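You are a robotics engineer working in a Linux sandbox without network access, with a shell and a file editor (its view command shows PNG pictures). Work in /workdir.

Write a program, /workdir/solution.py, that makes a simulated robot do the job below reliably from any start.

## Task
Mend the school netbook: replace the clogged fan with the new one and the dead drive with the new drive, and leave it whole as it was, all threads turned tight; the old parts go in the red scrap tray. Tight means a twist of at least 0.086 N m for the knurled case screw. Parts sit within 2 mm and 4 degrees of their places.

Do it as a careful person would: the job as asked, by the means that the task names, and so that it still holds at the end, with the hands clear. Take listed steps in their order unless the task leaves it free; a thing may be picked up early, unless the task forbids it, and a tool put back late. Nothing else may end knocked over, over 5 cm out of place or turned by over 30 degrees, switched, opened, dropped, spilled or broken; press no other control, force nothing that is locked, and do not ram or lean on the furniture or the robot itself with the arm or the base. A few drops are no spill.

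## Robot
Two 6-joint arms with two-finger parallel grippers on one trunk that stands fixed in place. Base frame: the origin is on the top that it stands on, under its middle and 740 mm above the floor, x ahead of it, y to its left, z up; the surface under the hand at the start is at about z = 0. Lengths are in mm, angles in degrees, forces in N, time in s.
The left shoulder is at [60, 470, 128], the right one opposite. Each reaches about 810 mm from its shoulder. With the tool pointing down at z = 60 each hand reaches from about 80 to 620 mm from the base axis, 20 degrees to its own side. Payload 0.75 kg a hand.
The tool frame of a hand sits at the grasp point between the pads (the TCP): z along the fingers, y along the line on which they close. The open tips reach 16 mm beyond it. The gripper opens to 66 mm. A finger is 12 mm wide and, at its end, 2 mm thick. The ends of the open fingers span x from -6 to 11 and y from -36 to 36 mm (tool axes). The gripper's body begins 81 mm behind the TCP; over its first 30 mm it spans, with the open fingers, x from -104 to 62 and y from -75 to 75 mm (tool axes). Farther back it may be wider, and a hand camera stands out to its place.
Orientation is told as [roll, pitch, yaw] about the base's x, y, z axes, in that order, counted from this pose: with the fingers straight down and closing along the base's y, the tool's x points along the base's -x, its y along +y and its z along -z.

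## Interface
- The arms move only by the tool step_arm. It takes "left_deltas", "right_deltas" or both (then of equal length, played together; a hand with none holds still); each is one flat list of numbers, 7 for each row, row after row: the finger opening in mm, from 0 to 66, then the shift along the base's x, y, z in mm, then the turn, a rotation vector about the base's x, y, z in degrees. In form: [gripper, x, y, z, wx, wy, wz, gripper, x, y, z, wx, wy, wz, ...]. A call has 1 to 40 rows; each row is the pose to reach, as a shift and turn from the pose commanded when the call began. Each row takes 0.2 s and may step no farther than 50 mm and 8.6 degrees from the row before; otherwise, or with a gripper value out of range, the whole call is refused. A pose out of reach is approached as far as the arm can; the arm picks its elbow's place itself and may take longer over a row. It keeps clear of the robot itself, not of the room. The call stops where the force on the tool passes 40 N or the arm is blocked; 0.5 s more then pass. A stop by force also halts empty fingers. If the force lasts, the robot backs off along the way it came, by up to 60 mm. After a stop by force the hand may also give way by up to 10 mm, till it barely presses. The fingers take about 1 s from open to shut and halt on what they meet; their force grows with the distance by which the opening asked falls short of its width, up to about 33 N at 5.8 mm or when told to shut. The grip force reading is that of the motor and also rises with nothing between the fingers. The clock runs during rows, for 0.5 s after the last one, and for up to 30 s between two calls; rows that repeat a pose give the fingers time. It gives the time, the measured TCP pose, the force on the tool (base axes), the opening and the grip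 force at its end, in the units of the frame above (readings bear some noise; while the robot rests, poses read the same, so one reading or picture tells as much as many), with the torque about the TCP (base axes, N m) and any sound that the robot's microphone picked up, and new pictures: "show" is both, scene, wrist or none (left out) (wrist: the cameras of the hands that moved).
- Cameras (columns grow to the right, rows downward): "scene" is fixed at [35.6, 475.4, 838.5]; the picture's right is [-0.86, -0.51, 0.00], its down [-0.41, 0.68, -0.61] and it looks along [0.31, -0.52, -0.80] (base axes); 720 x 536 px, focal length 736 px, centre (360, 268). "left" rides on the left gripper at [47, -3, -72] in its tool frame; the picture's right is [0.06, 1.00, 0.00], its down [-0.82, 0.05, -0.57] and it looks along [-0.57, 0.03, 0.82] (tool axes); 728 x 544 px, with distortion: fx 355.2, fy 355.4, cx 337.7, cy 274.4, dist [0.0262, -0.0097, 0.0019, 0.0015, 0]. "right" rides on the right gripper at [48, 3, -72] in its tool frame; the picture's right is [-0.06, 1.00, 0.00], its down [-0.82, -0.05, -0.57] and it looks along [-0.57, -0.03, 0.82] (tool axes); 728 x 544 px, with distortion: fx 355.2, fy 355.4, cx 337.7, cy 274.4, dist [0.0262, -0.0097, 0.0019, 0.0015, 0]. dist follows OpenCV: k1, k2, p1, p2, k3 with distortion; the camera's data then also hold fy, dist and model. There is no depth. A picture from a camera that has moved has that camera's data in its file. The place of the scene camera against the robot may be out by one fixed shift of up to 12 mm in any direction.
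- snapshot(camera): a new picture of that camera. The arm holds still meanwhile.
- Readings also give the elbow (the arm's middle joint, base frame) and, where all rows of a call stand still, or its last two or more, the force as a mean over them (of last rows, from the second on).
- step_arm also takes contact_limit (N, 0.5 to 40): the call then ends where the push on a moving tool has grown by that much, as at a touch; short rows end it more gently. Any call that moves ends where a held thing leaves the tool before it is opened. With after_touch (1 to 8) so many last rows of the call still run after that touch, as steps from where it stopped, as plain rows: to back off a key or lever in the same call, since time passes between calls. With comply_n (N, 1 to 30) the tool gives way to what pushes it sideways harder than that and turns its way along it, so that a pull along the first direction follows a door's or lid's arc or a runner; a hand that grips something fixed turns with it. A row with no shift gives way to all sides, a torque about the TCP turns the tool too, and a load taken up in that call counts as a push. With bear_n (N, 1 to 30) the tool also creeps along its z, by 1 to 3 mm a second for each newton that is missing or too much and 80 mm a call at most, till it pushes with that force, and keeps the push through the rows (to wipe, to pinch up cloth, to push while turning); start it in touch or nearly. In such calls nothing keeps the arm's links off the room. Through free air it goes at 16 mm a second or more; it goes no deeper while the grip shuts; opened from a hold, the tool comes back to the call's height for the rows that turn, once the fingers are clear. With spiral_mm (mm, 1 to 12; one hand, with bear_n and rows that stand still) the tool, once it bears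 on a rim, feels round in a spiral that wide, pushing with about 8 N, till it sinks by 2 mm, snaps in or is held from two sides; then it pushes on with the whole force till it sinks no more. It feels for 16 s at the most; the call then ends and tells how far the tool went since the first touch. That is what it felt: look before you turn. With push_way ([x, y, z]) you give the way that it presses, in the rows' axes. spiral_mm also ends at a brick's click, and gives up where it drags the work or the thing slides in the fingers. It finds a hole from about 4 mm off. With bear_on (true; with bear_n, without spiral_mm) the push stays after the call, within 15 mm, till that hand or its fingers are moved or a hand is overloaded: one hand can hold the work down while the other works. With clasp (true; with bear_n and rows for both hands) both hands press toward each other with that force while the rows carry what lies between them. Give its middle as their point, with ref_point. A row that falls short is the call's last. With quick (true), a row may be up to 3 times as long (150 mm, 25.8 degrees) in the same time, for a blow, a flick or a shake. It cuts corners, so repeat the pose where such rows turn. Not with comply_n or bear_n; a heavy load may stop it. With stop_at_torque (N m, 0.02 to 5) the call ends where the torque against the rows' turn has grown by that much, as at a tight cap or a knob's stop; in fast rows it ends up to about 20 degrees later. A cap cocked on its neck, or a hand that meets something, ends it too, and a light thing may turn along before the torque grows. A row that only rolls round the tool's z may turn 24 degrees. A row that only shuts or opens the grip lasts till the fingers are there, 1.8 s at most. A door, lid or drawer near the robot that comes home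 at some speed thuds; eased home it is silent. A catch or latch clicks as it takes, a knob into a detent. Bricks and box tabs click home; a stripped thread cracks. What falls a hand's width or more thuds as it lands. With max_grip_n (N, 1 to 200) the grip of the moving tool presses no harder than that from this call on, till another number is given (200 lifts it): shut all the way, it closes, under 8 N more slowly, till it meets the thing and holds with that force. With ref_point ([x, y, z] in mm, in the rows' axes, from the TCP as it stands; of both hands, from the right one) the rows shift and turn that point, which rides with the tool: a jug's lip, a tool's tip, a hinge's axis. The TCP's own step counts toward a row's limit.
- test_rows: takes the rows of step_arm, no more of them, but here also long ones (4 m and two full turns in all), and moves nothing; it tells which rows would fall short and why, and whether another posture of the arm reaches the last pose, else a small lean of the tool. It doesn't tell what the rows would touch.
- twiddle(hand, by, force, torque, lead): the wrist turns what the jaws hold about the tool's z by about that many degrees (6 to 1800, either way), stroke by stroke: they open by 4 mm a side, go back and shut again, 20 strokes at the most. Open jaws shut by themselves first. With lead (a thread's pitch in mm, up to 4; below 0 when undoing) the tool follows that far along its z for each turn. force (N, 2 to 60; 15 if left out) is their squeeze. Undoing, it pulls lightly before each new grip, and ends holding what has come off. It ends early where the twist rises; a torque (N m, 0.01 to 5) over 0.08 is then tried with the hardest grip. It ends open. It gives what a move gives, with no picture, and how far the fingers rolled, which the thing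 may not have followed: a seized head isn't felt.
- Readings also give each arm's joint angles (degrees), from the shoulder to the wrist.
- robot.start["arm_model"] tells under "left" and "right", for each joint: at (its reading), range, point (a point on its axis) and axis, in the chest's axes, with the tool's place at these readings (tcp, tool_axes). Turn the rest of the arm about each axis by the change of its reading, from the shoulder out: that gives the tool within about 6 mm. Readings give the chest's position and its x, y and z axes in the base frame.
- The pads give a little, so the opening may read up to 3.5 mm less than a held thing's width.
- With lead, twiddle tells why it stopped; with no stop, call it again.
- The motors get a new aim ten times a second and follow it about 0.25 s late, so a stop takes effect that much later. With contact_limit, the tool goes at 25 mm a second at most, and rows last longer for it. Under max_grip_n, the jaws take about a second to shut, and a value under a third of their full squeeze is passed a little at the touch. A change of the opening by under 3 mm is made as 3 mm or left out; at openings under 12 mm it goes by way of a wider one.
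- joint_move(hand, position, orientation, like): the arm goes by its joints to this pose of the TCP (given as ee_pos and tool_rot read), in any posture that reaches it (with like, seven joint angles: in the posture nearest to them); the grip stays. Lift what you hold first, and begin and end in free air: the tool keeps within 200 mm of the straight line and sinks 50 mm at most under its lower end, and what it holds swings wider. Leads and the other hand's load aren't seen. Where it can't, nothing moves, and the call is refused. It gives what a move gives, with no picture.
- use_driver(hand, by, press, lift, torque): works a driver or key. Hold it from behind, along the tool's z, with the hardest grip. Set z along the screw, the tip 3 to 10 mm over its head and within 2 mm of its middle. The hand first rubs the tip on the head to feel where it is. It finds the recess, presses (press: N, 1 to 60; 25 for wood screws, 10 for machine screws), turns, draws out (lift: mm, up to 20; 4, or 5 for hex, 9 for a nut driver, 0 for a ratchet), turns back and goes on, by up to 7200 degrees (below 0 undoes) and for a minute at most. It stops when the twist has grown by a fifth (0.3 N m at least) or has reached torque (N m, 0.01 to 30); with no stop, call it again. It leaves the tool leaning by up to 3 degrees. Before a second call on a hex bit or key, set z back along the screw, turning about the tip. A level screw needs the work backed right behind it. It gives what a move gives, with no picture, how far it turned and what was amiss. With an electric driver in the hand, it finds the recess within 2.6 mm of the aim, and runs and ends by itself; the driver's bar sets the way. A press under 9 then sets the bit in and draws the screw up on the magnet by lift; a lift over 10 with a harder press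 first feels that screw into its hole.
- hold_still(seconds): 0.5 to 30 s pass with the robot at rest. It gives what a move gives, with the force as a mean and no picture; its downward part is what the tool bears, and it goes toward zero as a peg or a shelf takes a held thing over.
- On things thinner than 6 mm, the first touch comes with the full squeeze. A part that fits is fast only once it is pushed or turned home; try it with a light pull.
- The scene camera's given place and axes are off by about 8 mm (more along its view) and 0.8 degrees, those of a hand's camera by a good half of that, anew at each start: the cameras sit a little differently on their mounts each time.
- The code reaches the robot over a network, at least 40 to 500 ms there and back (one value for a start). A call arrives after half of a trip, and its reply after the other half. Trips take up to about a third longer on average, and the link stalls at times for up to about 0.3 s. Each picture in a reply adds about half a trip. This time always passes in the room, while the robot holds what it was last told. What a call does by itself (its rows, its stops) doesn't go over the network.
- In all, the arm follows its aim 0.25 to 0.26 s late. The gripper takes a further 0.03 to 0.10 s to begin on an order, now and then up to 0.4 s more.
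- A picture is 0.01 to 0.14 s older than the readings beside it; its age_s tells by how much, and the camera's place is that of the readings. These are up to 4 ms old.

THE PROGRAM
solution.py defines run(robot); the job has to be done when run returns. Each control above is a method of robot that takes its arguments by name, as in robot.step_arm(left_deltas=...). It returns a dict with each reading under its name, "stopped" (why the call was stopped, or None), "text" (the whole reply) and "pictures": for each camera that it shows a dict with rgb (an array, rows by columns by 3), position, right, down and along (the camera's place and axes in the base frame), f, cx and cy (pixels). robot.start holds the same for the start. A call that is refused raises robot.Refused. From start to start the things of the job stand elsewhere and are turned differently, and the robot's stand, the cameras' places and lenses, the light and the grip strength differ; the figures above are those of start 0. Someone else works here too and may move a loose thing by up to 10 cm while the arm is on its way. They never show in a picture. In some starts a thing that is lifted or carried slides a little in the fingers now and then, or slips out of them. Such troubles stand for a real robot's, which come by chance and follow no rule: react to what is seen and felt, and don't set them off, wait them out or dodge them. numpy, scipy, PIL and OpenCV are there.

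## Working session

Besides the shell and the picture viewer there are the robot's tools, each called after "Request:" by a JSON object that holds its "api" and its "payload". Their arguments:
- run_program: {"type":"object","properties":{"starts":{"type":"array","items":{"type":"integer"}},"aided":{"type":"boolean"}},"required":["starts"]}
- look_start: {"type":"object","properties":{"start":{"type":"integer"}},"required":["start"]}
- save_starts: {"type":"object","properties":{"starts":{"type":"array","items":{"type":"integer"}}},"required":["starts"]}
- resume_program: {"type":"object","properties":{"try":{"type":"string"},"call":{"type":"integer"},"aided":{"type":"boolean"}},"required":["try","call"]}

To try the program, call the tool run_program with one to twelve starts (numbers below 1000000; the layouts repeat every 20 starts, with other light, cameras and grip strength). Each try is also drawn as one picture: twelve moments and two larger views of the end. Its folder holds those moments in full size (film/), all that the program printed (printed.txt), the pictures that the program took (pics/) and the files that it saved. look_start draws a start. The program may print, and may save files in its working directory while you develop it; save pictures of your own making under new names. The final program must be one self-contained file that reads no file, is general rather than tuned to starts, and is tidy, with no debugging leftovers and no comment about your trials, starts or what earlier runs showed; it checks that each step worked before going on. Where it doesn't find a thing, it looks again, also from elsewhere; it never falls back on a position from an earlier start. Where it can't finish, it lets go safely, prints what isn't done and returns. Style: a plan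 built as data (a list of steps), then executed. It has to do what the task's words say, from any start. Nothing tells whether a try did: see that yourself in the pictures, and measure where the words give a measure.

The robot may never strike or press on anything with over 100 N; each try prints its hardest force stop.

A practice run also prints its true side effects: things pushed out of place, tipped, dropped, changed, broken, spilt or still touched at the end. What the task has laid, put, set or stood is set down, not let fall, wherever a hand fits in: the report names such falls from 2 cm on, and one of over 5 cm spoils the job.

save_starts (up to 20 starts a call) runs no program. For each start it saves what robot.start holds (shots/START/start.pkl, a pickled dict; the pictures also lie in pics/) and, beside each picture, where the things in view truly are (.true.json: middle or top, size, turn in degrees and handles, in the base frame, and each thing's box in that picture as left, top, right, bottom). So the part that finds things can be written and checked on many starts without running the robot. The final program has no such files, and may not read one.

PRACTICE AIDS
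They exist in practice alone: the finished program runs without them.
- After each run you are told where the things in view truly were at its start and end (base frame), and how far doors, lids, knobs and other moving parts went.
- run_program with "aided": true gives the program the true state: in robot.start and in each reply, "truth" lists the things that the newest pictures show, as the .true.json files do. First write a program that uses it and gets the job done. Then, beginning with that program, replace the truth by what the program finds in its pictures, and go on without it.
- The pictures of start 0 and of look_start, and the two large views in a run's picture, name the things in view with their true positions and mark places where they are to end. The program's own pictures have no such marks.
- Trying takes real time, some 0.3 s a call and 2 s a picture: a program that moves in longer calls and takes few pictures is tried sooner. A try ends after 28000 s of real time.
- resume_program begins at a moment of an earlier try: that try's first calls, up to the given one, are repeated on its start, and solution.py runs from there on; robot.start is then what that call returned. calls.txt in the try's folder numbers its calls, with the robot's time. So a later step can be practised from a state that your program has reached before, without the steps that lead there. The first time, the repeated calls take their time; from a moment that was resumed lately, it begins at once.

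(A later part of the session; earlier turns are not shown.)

```bash
cd /workdir && cat src/40_arm.py src/50_things.py
```

```text
# ---------------------------------------------------------------- the arms

JOINTS = [0, 1, 3, 4, 5, 6]
STIFFNESS = np.array([0.75, 4.6, 3.96, 0.18, 0.65, 0.18])
SCATTER = np.array([0.07, 0.08, 0.08, 0.08, 0.08, 0.15])
FINGERTIPS = (3.5, 0.0, TIP)
OPEN = 66.0


class Trouble(Exception):
    """A step did not work out."""


class Dropped(Trouble):
    def __init__(self, hand):
        super().__init__(f"the {hand.load.name} slipped out of the {hand.name} hand")
        self.hand = hand


def difference(a, b):
    """Shift and turn that take pose b to pose a."""
    return np.r_[a[:3, 3] - b[:3, 3], turn_vector(a[:3, :3] @ b[:3, :3].T)]


def shifted(a, x=0.0, y=0.0, z=0.0):
    return pose((x, y, z)) @ a


class Arm:
    """The joint chain as it is told, and its true form as the hand's pictures reveal it.

    The true form has a small twist at the base and at each link, and one more at the tool that
    holds only near the last picture. A Kalman filter keeps these twists.
    """

    def __init__(self, model, chest):
        frames = [chest @ pose(model["point"][0])]
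        for j in JOINTS:
            z = np.array(model["axis"][j]) / np.linalg.norm(model["axis"][j])
            x = np.cross(z, np.eye(3)[np.argmin(np.abs(z))])
            x /= np.linalg.norm(x)
            frames.append(chest @ pose(model["point"][j], np.c_[x, np.cross(z, x), z]))
        tool = chest @ pose(model["tcp"], Rotation.from_matrix(np.array(model["tool_axes"]).T).as_matrix())
        self.links = [frames[0]] + [inv(a) @ b for a, b in zip(frames, frames[1:] + [tool])]
        self.zero = np.array(model["at"])[JOINTS]
        self.limits = np.array(model["range"])[JOINTS]
        self.base = np.eye(4)
        self.twists = np.zeros((8, 6))
        sigma = np.tile([0.35, 0.35, 0.35, 0.07, 0.07, 0.07], (8, 1))
        sigma[0] = [16, 16, 3, 0.5, 0.5, 1.5]
        sigma[1:7, 5] = [0.4, 0.4, 0.4, 3, 3, 3]
        self.local = sigma[7] ** 2
        self.cov = np.diag(sigma.ravel() ** 2)
        self.bends = [np.eye(4)] * 8
        self.spin = np.sign(frames[-1][:3, 2] @ tool[:3, 2])

    @property
    def shoulder(self):
        return self.chain(self.zero, True)[0][:3, 3]

    def chain(self, angles, true):
        """The frames of the base, the six joints and the tool."""
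        frames, at = [], self.base if true else np.eye(4)
        for k, link in enumerate(self.links):
            at = at @ link
            if 1 <= k <= 6:
                angle = np.radians(angles[k - 1] - self.zero[k - 1])
                c, s = np.cos(angle), np.sin(angle)
                at = at @ np.array([[c, -s, 0, 0], [s, c, 0, 0], [0, 0, 1, 0], [0, 0, 0, 1]])
            if true:
                at = at @ self.bends[k]
            frames.append(at)
        return frames

    def tool(self, angles, true=True):
        return self.chain(angles, true)[-1]

    def solve(self, goal, angles, true=True):
        """Joint angles near the given ones for this pose, or None."""
        angles = np.array(angles, float)
        for _ in range(40):
            frames = np.array(self.chain(angles, true))
            error = difference(goal, frames[-1])
            if np.abs(error).max() < 0.005:
                return angles
            axes, levers = frames[1:7, :3, 2], frames[-1, :3, 3] - frames[1:7, :3, 3]
            jacobian = np.vstack([np.cross(axes, levers).T * np.pi / 180, axes.T])
            step = np.linalg.lstsq(jacobian, error, rcond=1e-4)[0]
            angles += step * min(1, 20 / np.abs(step).max())
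        return None

    def posture(self, goal):
        """The joint angles with the elbow up and the wrist unflipped that give this pose, or None."""
        way = [p[:2, 3] - (self.base @ self.links[0])[:2, 3] for p in (self.tool(self.zero), goal)]
        swing = wrap(np.degrees(np.arctan2(way[1][1], way[1][0]) - np.arctan2(way[0][1], way[0][0])))
        guess = np.array([self.zero[0] + swing * self.spin, 15, 90, 0, 75, 0])
        relative = self.tool(guess)[:3, :3].T @ goal[:3, :3]
        guess[5] = self.spin * np.degrees(np.arctan2(relative[1, 0] - relative[0, 1], relative[0, 0] + relative[1, 1]))
        angles = self.solve(goal, guess)
        if angles is not None:
            angles[5] = wrap(angles[5])
        return angles

    def effect(self, angles, point):
        """Shift of a point of the tool, and turn of the tool, for a degree of each joint."""
        frames = np.array(self.chain(angles, True))
        axes, levers = frames[1:7, :3, 2], moved(frames[-1], point) - frames[1:7, :3, 3]
        return np.vstack([np.cross(axes, levers).T * np.pi / 180, axes.T])

    def reach(self, angles):
        return np.linalg.norm(self.tool(angles, False)[:2, 3] - self.links[0][:2, 3])

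    def stiction(self, angles):
        """How far each command has to lead its joint before the joint follows."""
        return np.array([0.28, 0.0016 * max(self.reach(angles), 300), 0.48, 0.12, 0.1, 0.35])

    def order(self, angles):
        """The pose to ask for so that the arm, sagging under its own weight, aims at these angles."""
        return self.tool(angles - np.array([0, 0.0022 * self.reach(angles), 0.55, 0, 0, 0]), False)

    def sensitivity(self, angles):
        frames = self.chain(angles, True)
        return np.hstack([adjoint(inv(frames[-1]) @ frame) for frame in frames])

    def doubt(self, angles):
        """Covariance of the tool's pose, in the tool's frame."""
        jacobian = self.sensitivity(angles)
        return jacobian @ self.cov @ jacobian.T

    def learn(self, angles, seen, information):
        """Takes in a sighting of the tool's pose, whose information matrix is in the tool's frame."""
        before = self.twists.ravel().copy()
        for _ in range(3):
            jacobian = self.sensitivity(angles)
            miss = to_twist(inv(self.tool(angles)) @ seen) + jacobian @ (self.twists.ravel() - before)
            gain = self.cov @ jacobian.T @ np.linalg.solve(
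                np.eye(6) + information @ jacobian @ self.cov @ jacobian.T, information)
            self.twists = (before + gain @ miss).reshape(8, 6)
            self.bends = [from_twist(twist) for twist in self.twists]
        self.cov = self.cov - gain @ jacobian @ self.cov
        self.cov = (self.cov + self.cov.T) / 2

    def fade(self, keep):
        self.twists[7] *= keep
        self.bends[7] = from_twist(self.twists[7])
        self.cov[42:] *= keep
        self.cov[:, 42:] *= keep
        self.cov[42:, 42:] += np.diag(self.local) * (1 - keep ** 2)


class Hand:
    """Moves one hand through true poses in the bench frame, making up for the joints' stiction.

    The lead is how far each joint's command lies ahead of the joint.
    """

    def __init__(self, robot, name):
        self.robot, self.name = robot, name
        self.side = 1 if name == "left" else -1
        start = robot.start
        self.arm = Arm(start["arm_model"][name], pose(start["chest position"], np.array(start["chest axes"]).T))
        self.angles = self.arm.zero
        self.lead = np.zeros(6)
        self.grip = OPEN
        self.load = None
        self.read(start)
        view = View(start["pictures"][name])
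        self.mount = inv(self.arm.tool(self.angles, False)) @ view.told
        fingers = Fit(view, finger_outline(self.width), inv(self.mount), spread(4, 0.5, self.mount))
        if fingers.share > 0.5:
            self.mount = inv(fingers.at)

    @property
    def at(self):
        return self.arm.tool(self.angles)

    @property
    def wrist(self):
        """How far the last joint has rolled the tool, clockwise."""
        return self.angles[5] * self.arm.spin

    def read(self, reply):
        name = self.name
        self.reply = reply
        told = pose(reply[name + "_ee_pos"],
                    Rotation.from_euler("xyz", reply[name + "_tool_rot"], degrees=True).as_matrix() @ DOWN)
        coarse = np.array(reply[name + "_joint angles"])[JOINTS]
        fine = self.arm.solve(told, coarse, False)
        angles = coarse if fine is None else fine
        self.arm.fade(0.9 * np.exp(-np.abs(angles - self.angles).max() / 10))
        self.angles = angles
        self.width = reply[name + "_width"]

    def step(self, rows, **options):
        """One call of the robot. Tells why it was stopped, if it was."""
        try:
            self.read(self.robot.step_arm(**{self.name + "_deltas": np.ravel(rows).round(4).tolist()}, **options))
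        except self.robot.Refused as refusal:
            raise Trouble(f"a move of the {self.name} hand was refused: {refusal}") from refusal
        stopped = self.reply["stopped"]
        if stopped:
            self.lead = np.zeros(6)
        if self.load and (self.width < self.load.width - 5 or "left the tool" in (stopped or "")):
            raise Dropped(self)
        return stopped

    def play(self, commands, loaded=False, **options):
        """One call through these commanded joint angles."""
        origin = self.arm.order(self.angles + self.lead)
        stopped = self.step([[self.grip, *difference(self.arm.order(command), origin)] for command in commands], **options)
        if not stopped:
            self.lead = commands[-1] - self.angles
        if not loaded:
            self.lead = self.free_lead()
        return stopped

    def free_lead(self):
        stiction = self.arm.stiction(self.angles)
        return np.clip(self.lead, -stiction, stiction)

    def easing(self, command):
        """Commands in short steps from the present one to this one, which is then held."""
        begin = self.angles + self.lead
        way = difference(self.arm.tool(command, False), self.arm.tool(begin, False))
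        count = int(max(np.linalg.norm(way[:3]) / 12, np.linalg.norm(way[3:]) / 4)) + 1
        return [begin + (command - begin) * min(k / count, 1) for k in range(1, count + 2)]

    def move(self, *goals, pace=30.0, rest=1, **options):
        """Straight lines through these poses, rolling the way that the wrist has room for; pace is in mm a row."""
        commands, at, angles, lead = [], self.at, self.angles, self.free_lead()
        for goal in goals:
            relative = at[:3, :3].T @ goal[:3, :3]
            roll = np.degrees(np.arctan2(relative[1, 0] - relative[0, 1], relative[0, 0] + relative[1, 1]))
            end = self.arm.posture(goal)
            if end is not None:
                roll += 360 * np.round((end[5] - angles[5]) * self.arm.spin / 360 - roll / 360)
            lean = turn_vector(relative @ turn((0, 0, -roll)))
            shift = goal[:3, 3] - at[:3, 3]
            count = int(np.ceil(max(np.linalg.norm(shift) / pace, np.hypot(np.linalg.norm(lean), roll) / 6.5, 0.01)))
            for share in np.arange(1, count + 1) / count:
                station = self.arm.solve(
                    pose(at[:3, 3] + share * shift, at[:3, :3] @ turn(share * lean) @ turn((0, 0, share * roll))), angles)
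                if station is None:
                    raise Trouble(f"the {self.name} hand can't reach {goal[:3, 3].round()}")
                step = station - angles
                lead = lead + (np.sign(step) * self.arm.stiction(station) - lead) * np.clip(np.abs(step) / 0.1, 0, 1) ** 2
                angles = station
                commands.append(station + lead)
            at = goal
        if np.abs(self.lead - self.free_lead()).max() > 0.3:
            commands[:1] = self.easing(commands[0])[:-1]
        commands += commands[-1:] * rest
        while len(commands) > 40:
            if self.play(commands[:24], loaded=True):
                return self.reply["stopped"]
            commands = commands[24:]
        return self.play(commands, **options)

    def fingers(self, opening):
        self.grip = float(opening)
        self.step([[self.grip, 0, 0, 0, 0, 0, 0]] * 2)

    def relax(self):
        """Takes the leads back, so that the hand neither presses nor creeps."""
        self.play(self.easing(self.angles))

    def miss(self, goal, point=FINGERTIPS):
        """The shift of a point of the tool, and the turn, that would take the tool to the goal."""
        at = self.at
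        return np.r_[moved(goal, point) - moved(at, point), difference(goal, at)[3:]]

    def nudge(self, goal, point, tolerance):
        """One small step, made with those joints that bring the most gain for their scatter."""
        effect = self.arm.effect(self.angles, point) / tolerance[:, None]
        wanted = self.miss(goal, point) / tolerance
        lead, stiction = self.free_lead(), self.arm.stiction(self.angles)
        choices = []
        for used in itertools.product((0, 1), repeat=6):
            step = np.linalg.lstsq(effect * used, wanted, rcond=1e-6)[0] * used
            scatter = (SCATTER ** 2 + (0.1 * (np.sign(step) * stiction - lead)) ** 2) * used
            choices.append((((effect @ step - wanted) ** 2).sum() + 0.7 * (effect ** 2 @ scatter).sum(), step))
        step = min(choices[1:], key=lambda choice: choice[0])[1]
        return self.play(self.easing(self.angles + step + np.where(step != 0, np.sign(step) * stiction, 0.7 * lead)))

    def settle(self, goal, point=FINGERTIPS, aside=0.7, height=1.2, lean=1.0, twist=0.8, tries=14):
        """Corrects until a point of the tool is where it would be at the goal."""
        tolerance = np.array([aside, aside, height, lean, lean, twist])
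        for count in range(tries + 1):
            miss = self.miss(goal, point) / tolerance
            worst = max(np.hypot(*miss[:2]), abs(miss[2]), np.hypot(*miss[3:5]), abs(miss[5]))
            if worst < 1 + 0.1 * max(0, count - tries / 2):
                return True
            far = np.abs(self.miss(goal, point)[:3]).max() > 6
            if count == tries or (self.move(goal, pace=10) if far else self.nudge(goal, point, tolerance)):
                return False

    def exert(self, force):
        """Pushes with this force on what the fingertips touch; it stays so until the hand is moved."""
        lead = self.arm.effect(self.angles, FINGERTIPS)[:3].T @ force * 0.18 / np.pi / STIFFNESS
        lead += self.arm.stiction(self.angles) * np.clip(lead / 0.1, -1, 1)
        return self.play(self.easing(self.angles + lead), loaded=True)

    def push(self, goal):
        """The force that the leads give on the straight way to the goal, beyond what the joints' friction takes."""
        way = self.miss(goal)[:3]
        step = np.linalg.solve(self.arm.effect(self.angles, FINGERTIPS), np.r_[way / np.linalg.norm(way), 0, 0, 0])
        return STIFFNESS * (self.lead - np.sign(step) * self.arm.stiction(self.angles)) @ np.radians(step) * 1000

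    def drag(self, goal, way, most, step=3.0, point=FINGERTIPS):
        """Works up (way 1) or down (-1) to a goal, asking a little more each time, until it pushes with the most."""
        beyond, first = shifted(goal, z=100 * way), True
        for _ in range(60):
            left = way * self.miss(goal, point)[2]
            if left < 0.5:
                return True
            if not first and self.push(beyond) > most:
                break
            aim = self.arm.solve(shifted(goal, z=-way * max(left - step, 0)), self.angles)
            if aim is None:
                break
            lead = self.lead
            if first:
                along = np.linalg.solve(self.arm.effect(self.angles, point), [0, 0, way, 0, 0, 0])
                lead = np.clip(along / 0.02, -1, 1) * self.arm.stiction(self.angles)
            first = False
            if self.play(self.easing(aim + lead), loaded=True):
                break
        return False

    def roll(self, by, advance=0.0, pace=22.0, regrip=None, **options):
        """Turns the tool clockwise about its own z while it advances along it; pace is in degrees a row.

        With regrip, the fingers are shut for the turn, then open that wide and turn back.
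        """
        count = int(abs(by) / pace) + 1
        shares = np.arange(count + 1) / count
        axis = self.arm.order(self.angles + self.lead)[:3, 2]
        rows = [[0 if regrip else self.grip, *axis * advance * share, *axis * by * share] for share in [*shares, 1]]
        if regrip:
            rows += [[regrip, *axis * advance, *axis * by * share] for share in [*shares[::-1], 0]]
        return self.step(rows, **options)


# ---------------------------------------------------------------- the things of the job
# The bench frame has its origin on the table under the netbook's cleats, x away from the robot.
# A part's own frame lies in the middle of its underside. Bodies are boxes: x0, x1, y0, y1, z0, z1.

BOARD_TOP = 12.0
BOARD = np.vstack([box(-154.3, 144, -379, 379, BOARD_TOP, BLUE, 0.6, 12),
                   box(-146.9, 136.8, -371.9, 371.9, BOARD_TOP, STRIPE, 0.1, 10, 10),
                   line((-108.9, 42, 21.9), (-108.9, -42, 21.9), LIGHT, 0.3, 5),
                   *[ring(-89.9, y, 22.15, radius, kind, 0.1, 16)
                     for y in (190.1, 245.1) for radius, kind in ((8.55, LIGHT), (3.97, DARK))]])
NETBOOK = np.vstack([box(-99, 99, -131.8, 131.8, 47.6, LIGHT, 1.0, 10, 15),
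                     box(46.05, 90, -95, 95, 49.6, DARK, 0.2, 4, 2),
                     box(79, 88, -60, 80, 31.7, DARK, 0.2, 5, sides="n"),
                     box(-87.9, 40.95, -117.9, 117.9, 47.85, GROOVE, 0.25, 4, 3),
                     box(-75, 25, -88, 88, 47, DARK, 0.1, 3.5, 2),
                     *[ring(-68, y, 47, 2, DARK, 0.1, 10) for y in (-103, 103)]])
NETBOOK_BODIES = [(-97, 97, -130, 130, 12, 31), (-97, -76, -130, 130, 12, 46), (26, 45, -130, 130, 12, 46),
                  (91, 97, -130, 130, 12, 47), (-97, 97, 96, 130, 12, 46), (-97, 97, -130, -96, 12, 46)]
COVER = np.vstack([*[line((-39, 24 + 4 * k, 2.9), (-20, 24 + 4 * k, 2.9), GROOVE, 0.2, 6) for k in range(13)],
                   box(-7.6, 7.6, -54.6, 54.6, 13.7, ANY, 0.4, 4, 4.5)])
COVER_SEAM = box(-64.5, 64.75, -118.05, 118.05, 3, GROOVE, 0.2, 4, 3)
COVER_EDGE = box(-64, 64, -117.5, 117.5, 3, ANY, 0.2, 3, 3)
BATTERY = box(-20, 20, -85, 85, 30.5, DARK, 0.1, 3)
BATTERY_EDGE = box(-26.6, 26.6, -93.9, 93.9, 29.5, LIGHT, 0.6, 8, 6)
SCREW = np.vstack([ring(0, 0, 18.3, 7.35, LIGHT, 0.15), ring(0, 0, 17.3, 8.88, DARK, 0.25),
                   ring(0, 0, 8.5, 8.73, ANY, 0.25)])
SCREW_BODIES = [(-a, a, -b, b, 8.6, 17.2) for a, b in ((8.3, 2.2), (7.4, 4.3), (6.1, 6.1), (4.3, 7.4), (2.2, 8.3))]
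FAN = np.vstack([ring(0, -5, 9.85, 15.8, DARK, 0.1, 28), ring(0, -5, 9.85, 7, LIGHT, 0.3, 14),
                 box(-25.05, 25.05, -26, 18, 9.85, LIGHT, 0.12, 3, 4, "nrf")])
FAN_FINS = np.vstack([line((22, 18.1, 9.85), (-22, 18.1, 9.85), LIGHT, 0.2),
                      line((-22, 18.1, 9.85), (22, 18.1, 9.85), RED, 0.5)])
DRIVE = np.vstack([box(-26.7, 26.7, -35.6, 35.6, 7.9, LIGHT, 0.25, 3.5, 3),
                   box(-17, 17, -41.5, -37.4, 6.9, RED, 0.3)])
DEAD_LABEL = np.vstack([box(10, 23, -30, 30, 7.9, DARK, 0.1, 3.5),
                        box(-23, 10, -30, 30, 7.9, LIGHT, 0.1, 3.5, 1, "nrl")])
NEW_LABEL = box(10.3, 23.1, -30.2, 29.8, 8, BLUE, 0.2, 3)
TRAY = box(-55.4, 55.4, -80.5, 80.5, 21, RED, 1.5, 6, 10)
TRAY_BODIES = [(-54, -52, -78, 78, 0, 19), (52, 54, -78, 78, 0, 19), (-53, 53, -79, -77, 0, 19), (-53, 53, 77, 79, 0, 19)]
GRIPPER_BODIES = [(-25, 25, -45, 45, -81, 5), (-104, 62, -75, 75, -250, -81)]


Site = namedtuple("Site", "base place depth play push pull")
Site.__doc__ = """A place for a part, in the frame of a base thing: how deep the part sinks into it and how far off
it may lie there (mm), and how hard it is pushed in and pulled out at the most (N)."""
SITES = {
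    "battery bay": Site("netbook", flat(62.5, 0, 32), 18, 1.8, 20, 35),
    "cover recess": Site("netbook", flat(-23.5, 0, 47), 3, 1.8, 8, 8),
    "fan pocket": Site("netbook", flat(-25, 50, 36), 6, 1.8, 7, 10),
    "drive pocket": Site("netbook", flat(-25, -34.85, 36), 6, 1.8, 7, 10),
    "left hole": Site("netbook", flat(-68, 103, 46.8), 3.2, 2, 4, 5),
    "right hole": Site("netbook", flat(-68, -103, 46.8), 3.2, 2, 4, 5),
    "near holder": Site("board", flat(-89.9, 190.1, 14.8), 7.3, 2.5, 4, 8),
    "far holder": Site("board", flat(-89.9, 245.1, 14.8), 7.3, 2.5, 4, 8),
    "fan pedestal": Site("board", flat(65, -200, 20), 0, 10, 3, 10),
    "drive pedestal": Site("board", flat(65, -301.7, 20), 0, 10, 3, 10),
    "tray's left half": Site("tray", flat(0, 42, 4), 0, 10, 3, 10),
    "tray's right half": Site("tray", flat(0, -30, 4), 0, 10, 3, 10),
    "board's free corner": Site("board", flat(-68, -265, BOARD_TOP), 0, 10, 3, 10),
    "table": Site("table", flat(-228, 300, 0, 20), 0, 10, 3, 15),
}
THREAD, PITCH = 4.8, 0.8


class Thing:
    """Something on the bench: how it looks, what it hides, and where it is thought to be.

    Its place is given in the frame of its holder, which is a hand, another thing or, if None, the bench.
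    """

    def __init__(self, name, outline, bodies, place, seated=None, loose=None):
        self.name, self.bodies, self.place, self.holder = name, bodies, place, None
        self.astray = False
        self.looks = [outline if extra is None else np.vstack([outline, extra]) for extra in (loose, seated)]

    @property
    def at(self):
        return self.place if self.holder is None else self.holder.at @ self.place

    @property
    def outline(self):
        return self.looks[self.holder is not None and self.holder.name == "netbook"]

    def put(self, at, holder):
        self.place = at if holder is None else inv(holder.at) @ at
        self.holder = holder


class Part(Thing):
    """A thing that the hands move. It is gripped across its x at some height, with some room for the open fingers."""

    def __init__(self, name, outline, bodies, site, width, room, grip_height, **looks):
        super().__init__(name, outline, bodies, SITES[site].place, **looks)
        self.site, self.width, self.grip_height = SITES[site], width, grip_height
        self.opening = min(OPEN, width + room)
        self.height = np.max(bodies, axis=0)[5]


def things():
    fan = dict(bodies=[(-25, 25, -26, 25, 0, 6)], width=50, room=8, grip_height=1.8)
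    drive = dict(bodies=[(-26, 26, -35, 35, 0, 6.5)], width=54, room=8, grip_height=1.8)
    found = {thing.name: thing for thing in [
        Thing("table", np.zeros((0, 8)), [], np.eye(4)),
        Thing("board", BOARD, [], np.eye(4)),
        Thing("netbook", NETBOOK, NETBOOK_BODIES, np.eye(4)),
        Thing("tray", TRAY, TRAY_BODIES, flat(45, 260, BOARD_TOP)),
        Part("cover", COVER, [(-65.5, 65.5, -119, 119, -0.5, 2.6), (-7, 7, -54, 54, 0, 13)], "cover recess",
             16, 20, 4.8, seated=COVER_SEAM, loose=COVER_EDGE),
        Part("battery", BATTERY, [(-28, 29, -96, 96, 17, 28.5), (-15, 26, -93, 93, 0, 18)], "battery bay",
             54, 12, 20, loose=BATTERY_EDGE),
        Part("left screw", SCREW, SCREW_BODIES, "left hole", 17, 13, 10.8),
        Part("right screw", SCREW, SCREW_BODIES, "right hole", 17, 13, 10.8),
        Part("clogged fan", FAN, site="fan pocket", **fan),
        Part("dead drive", np.vstack([DRIVE, DEAD_LABEL]), site="drive pocket", **drive),
        Part("new fan", np.vstack([FAN, FAN_FINS]), site="fan pedestal", **fan),
        Part("new drive", np.vstack([DRIVE, NEW_LABEL]), site="drive pedestal", **drive)]}
    for part in found.values():
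        if isinstance(part, Part) and part.site.base == "netbook":
            part.holder = found["netbook"]
    for name in ("left screw", "right screw"):
        found[name].place = shifted(found[name].place, z=-THREAD)
    return found
```

```bash
cd /workdir && cat src/60_bench.py src/80_plan.py dev/h.py
```

```text
# ---------------------------------------------------------------- looking

class Bench:
    """The two hands, the things, and the pictures that tie them together."""

    def __init__(self, robot):
        self.robot = robot
        self.hands = {name: Hand(robot, name) for name in ("left", "right")}
        self.things = things()
        self.netbook = self.things["netbook"]
        self.scene_camera = None

    def where(self, site):
        return self.things[site.base].at @ site.place

    def showing(self, group, view, frame):
        """The samples of these things, in the given frame, that nothing hides from the view's camera."""
        outline = np.vstack([placed(thing.at, thing.outline) for thing in group])
        bodies = [(thing.at, body) for thing in self.things.values() for body in thing.bodies]
        bodies += [(hand.at, body) for hand in self.hands.values() if hand is not view.hand for body in GRIPPER_BODIES]
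        hidden = np.any([behind(view.camera[:3, 3], outline[:, :3], *body) for body in bodies], axis=0)
        return placed(inv(frame), outline[~hidden])

    def with_riders(self, thing):
        return [other for other in self.things.values() if thing in (other, other.holder)]

    def fit_landmarks(self, view, cov):
        """Lays the board and the netbook on a view whose camera has this covariance in the bench frame."""
        netbook = self.showing(self.with_riders(self.netbook), view, np.eye(4))
        netbook[:, 7] += 0.15
        outline = np.vstack([self.showing([self.things["board"]], view, np.eye(4)), netbook])
        return Fit(view, outline, inv(view.camera), cov)

    def find_board(self):
        """Finds the board in a scene picture and tells the arms roughly where it is."""
        view, fits = self.scene(), []
        for guess in candidates(view, view.told, BOARD[BOARD[:, 6] == BLUE], (330, 0, 0), 220, range(-45, 46, 3), 3, 3.0):
            view.camera = inv(guess) @ view.told
            fits.append(self.fit_landmarks(view, spread((8, 8, 10), (0.8, 0.8, 1.5))))
        fit = max(fits, key=lambda each: len(each.agreeing))
        if fit.share < 0.35:
            return False
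        self.scene_camera = inv(fit.at)
        bench = view.told @ fit.at
        for hand in self.hands.values():
            hand.arm.base = inv(flat(*bench[:2, 3], 0, heading(bench)))
        return True

    def scene(self):
        view = View(self.robot.snapshot(camera="scene")["pictures"]["scene"])
        view.hand, view.camera = None, self.scene_camera
        return view

    def view(self, hand):
        """A picture by this hand, from which the hand learns where it truly is."""
        view = View(self.robot.snapshot(camera=hand.name)["pictures"][hand.name])
        view.hidden = finger_mask(view, inv(hand.mount), hand.width)
        view.hand, view.camera = hand, hand.at @ hand.mount
        fit = self.fit_landmarks(view, carried(2 * hand.arm.doubt(hand.angles) + spread(0.3, 0.1), hand.at))
        view.fixed = fit.share > 0.55 and len(fit.agreeing) > 20
        if view.fixed:
            seen = inv(fit.at) @ inv(hand.mount)
            hand.arm.learn(hand.angles, seen, adjoint(seen).T @ fit.information @ adjoint(seen))
            view.camera = hand.at @ hand.mount
        return view

    def fit(self, view, thing, cov):
        """Lays a thing, with what rides on it, on a view; cov is that of its pose in its own frame."""
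        return Fit(view, self.showing(self.with_riders(thing), view, thing.at), inv(view.camera) @ thing.at, cov)

    def sight(self, view, thing, cov, share=0.6):
        """Corrects a thing's place from a view. Tells whether it was seen."""
        fit = self.fit(view, thing, cov)
        seen = fit.share > share and len(fit.agreeing) >= min(24, 0.5 * len(thing.outline))
        if seen:
            thing.put(view.camera @ fit.at, thing.holder)
        return seen

    def recognise(self, view, thing, centre, radius):
        """Looks for a thing anywhere round a centre, however it is turned. Tells whether it was found."""
        others = [other.at[:3, 3] for other in self.things.values()
                  if other is not thing and isinstance(other, Part) and not other.astray]
        best, score = None, 0.4 * len(thing.outline)
        for level in (6, 20, 42):
            for guess in candidates(view, view.camera, thing.outline, (*centre[:2], level), radius, range(0, 360, 5)):
                fit = Fit(view, thing.outline, inv(view.camera) @ guess, self.along_sight(view, guess) + FALLEN)
                at = view.camera @ fit.at
                taken = min(np.linalg.norm(at[:3, 3] - other) for other in others) < 12
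                if fit.share > 0.7 and len(fit.agreeing) > score and not taken and -6 < at[2, 3] < 70:
                    best, score = at, len(fit.agreeing)
        if best is not None:
            thing.put(best, None)
        return best is not None

    @staticmethod
    def along_sight(view, at, deviation=10.0):
        """Covariance of a pose whose distance from the camera is in doubt."""
        way = np.r_[moved(inv(at), view.camera[:3, 3]), 0, 0, 0]
        return np.outer(way, way) * deviation ** 2 / (way @ way)

    def look(self, hand):
        """A view by this hand, with the netbook's place in its cleats brought up to date."""
        view = self.view(hand)
        fit = self.fit(view, self.netbook, NUDGED)
        if fit.share > 0.6 and len(fit.agreeing) > 60 and hand.load is not self.things["cover"]:
            self.netbook.place = view.camera @ fit.at
        return view


NUDGED = spread((0.6, 0.6, 0.001), (0.001, 0.001, 0.25))
RESTING = spread((2.5, 2.5, 0.6), (0.4, 0.4, 2.5))
GRIPPED = spread((0.3, 1.0, 0.6), (0.5, 0.3, 0.25))
SLID = spread((0.3, 2.5, 3.0), (4.0, 0.4, 0.25))
FALLEN = spread(2.5, (4, 4, 3))
LET_GO = spread((2, 2, 1.5), 1.5)


# ---------------------------------------------------------------- the job

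def survey(bench):
    """Finds the board, and lets each hand learn from a few pictures where it truly is."""
    if not bench.find_board():
        raise Trouble("the board isn't seen")
    for hand in bench.hands.values():
        fixes = [bench.view(hand).fixed]
        for goal in (tool_pose((-60, 130 * hand.side, 140), 40 * hand.side, 10), tool_pose(REST[hand.name], 0)):
            travel(hand, goal)
            fixes.append(bench.look(hand).fixed)
        if sum(fixes) < 2:
            raise Trouble(f"the {hand.name} hand doesn't see the board")
    bench.things["table"].place = flat(0, bench.hands["right"].arm.shoulder[1])


PLAN = [
    ("find the work", survey),
    ("take the battery out", pull_battery, "right", "left", "battery", "table"),
    ("undo the right screw", undo, "right", "right screw"),
    ("clear the right hand", retire, "right"),
    ("undo the left screw", undo, "left", "left screw"),
    ("stand the left screw in a holder", transfer, "left", "left screw", "far holder"),
    ("stand the right screw in a holder", transfer, "left", "right screw", "near holder"),
    ("clear the left hand", retire, "left"),
    ("lay the cover aside", transfer, "right", "cover", "board's free corner"),
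    ("scrap the clogged fan", scrap, "left", "clogged fan", "tray's left half"),
    ("fit the new fan", transfer, "right", "new fan", "fan pocket"),
    ("clear the right hand", retire, "right"),
    ("scrap the dead drive", scrap, "left", "dead drive", "tray's right half"),
    ("fit the new drive", transfer, "right", "new drive", "drive pocket"),
    ("put the cover on", transfer, "right", "cover", "cover recess"),
    ("clear the right hand", retire, "right"),
    ("start the right screw", start_screw, "left", "right screw", "right hole"),
    ("start the left screw", start_screw, "left", "left screw", "left hole"),
    ("tighten the left screw", tighten, "left", "left screw"),
    ("clear the left hand", retire, "left"),
    ("tighten the right screw", tighten, "right", "right screw"),
    ("put the battery in", transfer, "right", "battery", "battery bay"),
    ("clear the right hand", retire, "right"),
]
ATTEMPTS = 6


def perform(bench, text, action, *names):
    """One step of the plan, tried again where it goes wrong. Tells whether it is done."""
    known = {**bench.hands, **bench.things, **SITES}
    for _ in range(ATTEMPTS):
        try:
            action(bench, *(known[name] for name in names))
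            return True
        except Dropped as trouble:
            print(f"{text}: {trouble}")
            hand = trouble.hand
            part, hand.load = hand.load, None
            part.put(part.at, None)
            part.astray = True
        except Trouble as trouble:
            print(f"{text}: {trouble}")
    return False


def run(robot):
    bench = Bench(robot)
    for number, step in enumerate(PLAN):
        if not perform(bench, *step):
            print("Not done:", "; ".join(text for text, *_ in PLAN[number:]))
            return
    print("The netbook is mended.")


import pickle, time, os, copy, sys
np.set_printoptions(precision=1,suppress=True,linewidth=190,floatmode='fixed')
OUT=open('notes.txt','w',buffering=1)
def say(*w): print(*w,file=OUT)
class Rec:
    def __init__(s,r): s.r=r; s.start=r.start; s.Refused=r.Refused; s.log=[('start',{},r.start)]; s.n0=0; s.last=r.start; s.truth={}; s.grab(r.start)
    def grab(s,rep):
        if 't' in rep and 'left_ee_pos' in rep: s.last=rep
        s.screws=[t for t in rep.get('truth',[]) if 'screw' in t['name']]
        for t in rep.get('truth',[]):
            if 'centre' in t:
                old=s.truth.get(t['name'])
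                if old and t['name'] in('new fan','new drive','red scrap tray') and np.linalg.norm(np.subtract(old['centre'],t['centre']))>6 and BENCH and all(h.load is None or h.load.name!=t['name'] for h in BENCH.hands.values()): say(f'   MOVED [{s.n}]',t['name'],old['centre'],old['yaw'],'->',t['centre'],t['yaw'],t['tilt'])
                s.truth[t['name']]=t
    def __getattr__(s,n):
        def f(**kw):
            rep=getattr(s.r,n)(**kw); s.log.append((n,kw,{a:b for a,b in rep.items() if a!='pictures'})); s.grab(rep); s.pic=rep.get('pictures')
            if rep.get('heard') or rep.get('stopped'): say(f'   !! [{s.n}]',rep.get('heard'),(rep.get('stopped') or '')[:90])
            return rep
        return f
    @property
    def n(s): return s.n0+len(s.log)-1
REC=None; SHOTS=[]; BENCH=None
TN={'cover':'service cover','battery':'long-life battery','netbook':'school netbook','tray':'red scrap tray'}
def truth(p):
    t=REC.truth.get(TN.get(p.name,p.name)); b=REC.truth.get('blue work board')
    if not b: return ''
    o=np.array([b['centre'][0]+5,b['centre'][1],0])
    if 'screw' in p.name: t=min(REC.screws,key=lambda t:np.linalg.norm(t['centre']-o-p.at[:3,3]),default=None)
    return '' if not t else f"T{(t['centre']-o).astype(int).tolist()}y{t['yaw']+90:.0f}t{t['tilt']}".replace(', ',',')
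def note(tag,hand=None,part=None,*rest):
    w=[f'[{REC.n}]',tag]
    if hand: w+=[hand.name[0].upper()+str(hand.width)]
    if part: w+=[part.name,to_twist(part.at),truth(part)]
    say(*w,*rest)
_view=Bench.view
def view(s,hand):
    before=hand.at
    v=_view(s,hand); picture=REC.pic[hand.name]; d=np.linalg.norm(hand.at[:3,3]-before[:3,3])
    if not v.fixed: say(f'   no fix #{len(SHOTS)}')
    elif d>1.5 and len(SHOTS)>5: say(f'   jump #{len(SHOTS)} {d:.1f}')
    p=dict(picture); p['rgb']=cv2.imencode('.jpg',np.asarray(p['rgb']),[1,95])[1]
    SHOTS.append(dict(pic=p,cam=v.camera,h=hand.name,tag=str(REC.n),tool=hand.at,mount=hand.mount,width=hand.width,things={k:t.at for k,t in s.things.items()},holders={k:t.holder and t.holder.name for k,t in s.things.items()},doubt=hand.arm.doubt(hand.angles),hands={k:h.at for k,h in s.hands.items()}))
    return v
Bench.view=view
_drag=Hand.drag; _play=Hand.play
def drag(s,goal,way,most,*a,**k):
    tr=[]
    def play(c,**o):
        r=_play(s,c,**o); m=s.miss(goal); tr.append(f'{m[2]:.1f}/{s.push(shifted(goal,z=100*way)):.0f}' +(f'({m[0]:.1f},{m[1]:.1f})' if VERB else '')); return r
    s.play=play
    try: return _drag(s,goal,way,most,*a,**k)
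    finally: del s.play; say('     drag',*tr)
Hand.drag=drag; VERB=False
def checkpoint(b,name):
    r=b.robot; b.robot=None
    for h in b.hands.values(): h.robot=None; h.reply={k:v for k,v in h.reply.items() if k!='pictures'}
    def plain(o):
        if isinstance(o,(Thing,Hand)): return ('ref',o.name)
        if isinstance(o,Site): return ('site',tuple(o))
        return o
    d=dict(n=REC.n,truth=REC.truth,hands={k:{a:(v.__dict__ if a=='arm' else plain(v)) for a,v in h.__dict__.items()} for k,h in b.hands.items()},
      things={k:{a:plain(v) for a,v in t.__dict__.items() if a not in('looks','bodies','width','grip_height','opening','height')} for k,t in b.things.items()},extra={k:v for k,v in b.__dict__.items() if k not in('robot','hands','things','netbook')})
    os.makedirs('cp',exist_ok=True); pickle.dump(d,open(f'cp/{name}.pkl','wb')); b.robot=r
    for h in b.hands.values(): h.robot=r
def restore(path):
    d=pickle.load(open(path,'rb')); b=Bench.__new__(Bench); b.robot=REC; REC.n0=d['n']; REC.truth={**d['truth'],**REC.truth}
    b.hands={k:Hand.__new__(Hand) for k in d['hands']}; b.things=things(); b.netbook=b.things['netbook']; b.__dict__.update(d['extra']); known={**b.things,**b.hands}
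    def full(v):
        if isinstance(v,tuple) and len(v)==2 and isinstance(v[0],str): return known[v[1]] if v[0]=='ref' else Site(*v[1])
        return v
    for k,v in d['hands'].items():
        h=b.hands[k]; h.__dict__.update({a:full(x) for a,x in v.items()}); h.arm=Arm.__new__(Arm); h.arm.__dict__.update(v['arm']); h.robot=REC; h.reply=REC.start
    for k,v in d['things'].items(): b.things[k].__dict__.update({a:full(x) for a,x in v.items()})
    return b
def begin(robot,path=None):
    global REC,BENCH
    REC=Rec(robot); BENCH=restore('/workdir/runs/'+path) if path else Bench(REC); return BENCH
def end():
    pickle.dump(SHOTS,open('shots.pkl','wb')); pickle.dump([(n,k,{a:b for a,b in r.items() if a!='pictures'}) for n,k,r in REC.log],open('log.pkl','wb'))
_perform=perform; _print=print
def print(*w,**k):
    _print(*w,**k)
    if 'file' not in k: _print('>>',*w,file=OUT)
STEP=[0]
def perform(b,*step):
    checkpoint(b,STEP[0]); say(f'== {STEP[0]} {step[0]} call {REC.n} t={REC.last["t"]}'); STEP[0]+=1
    return _perform(b,*step)
_run=run; _Bench=Bench; RESUME=None
def run(robot):
    global Bench,PLAN
    b=begin(robot,RESUME and f'{RESUME[0]}/cp/{RESUME[1]}.pkl')
    if RESUME: STEP[0]=RESUME[1]; PLAN=PLAN[RESUME[1]:RESUME[2] if len(RESUME)>2 else None]
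    class Bench(_Bench):
        def __new__(c,r): return b
    try: _run(REC)
    finally: end()
```

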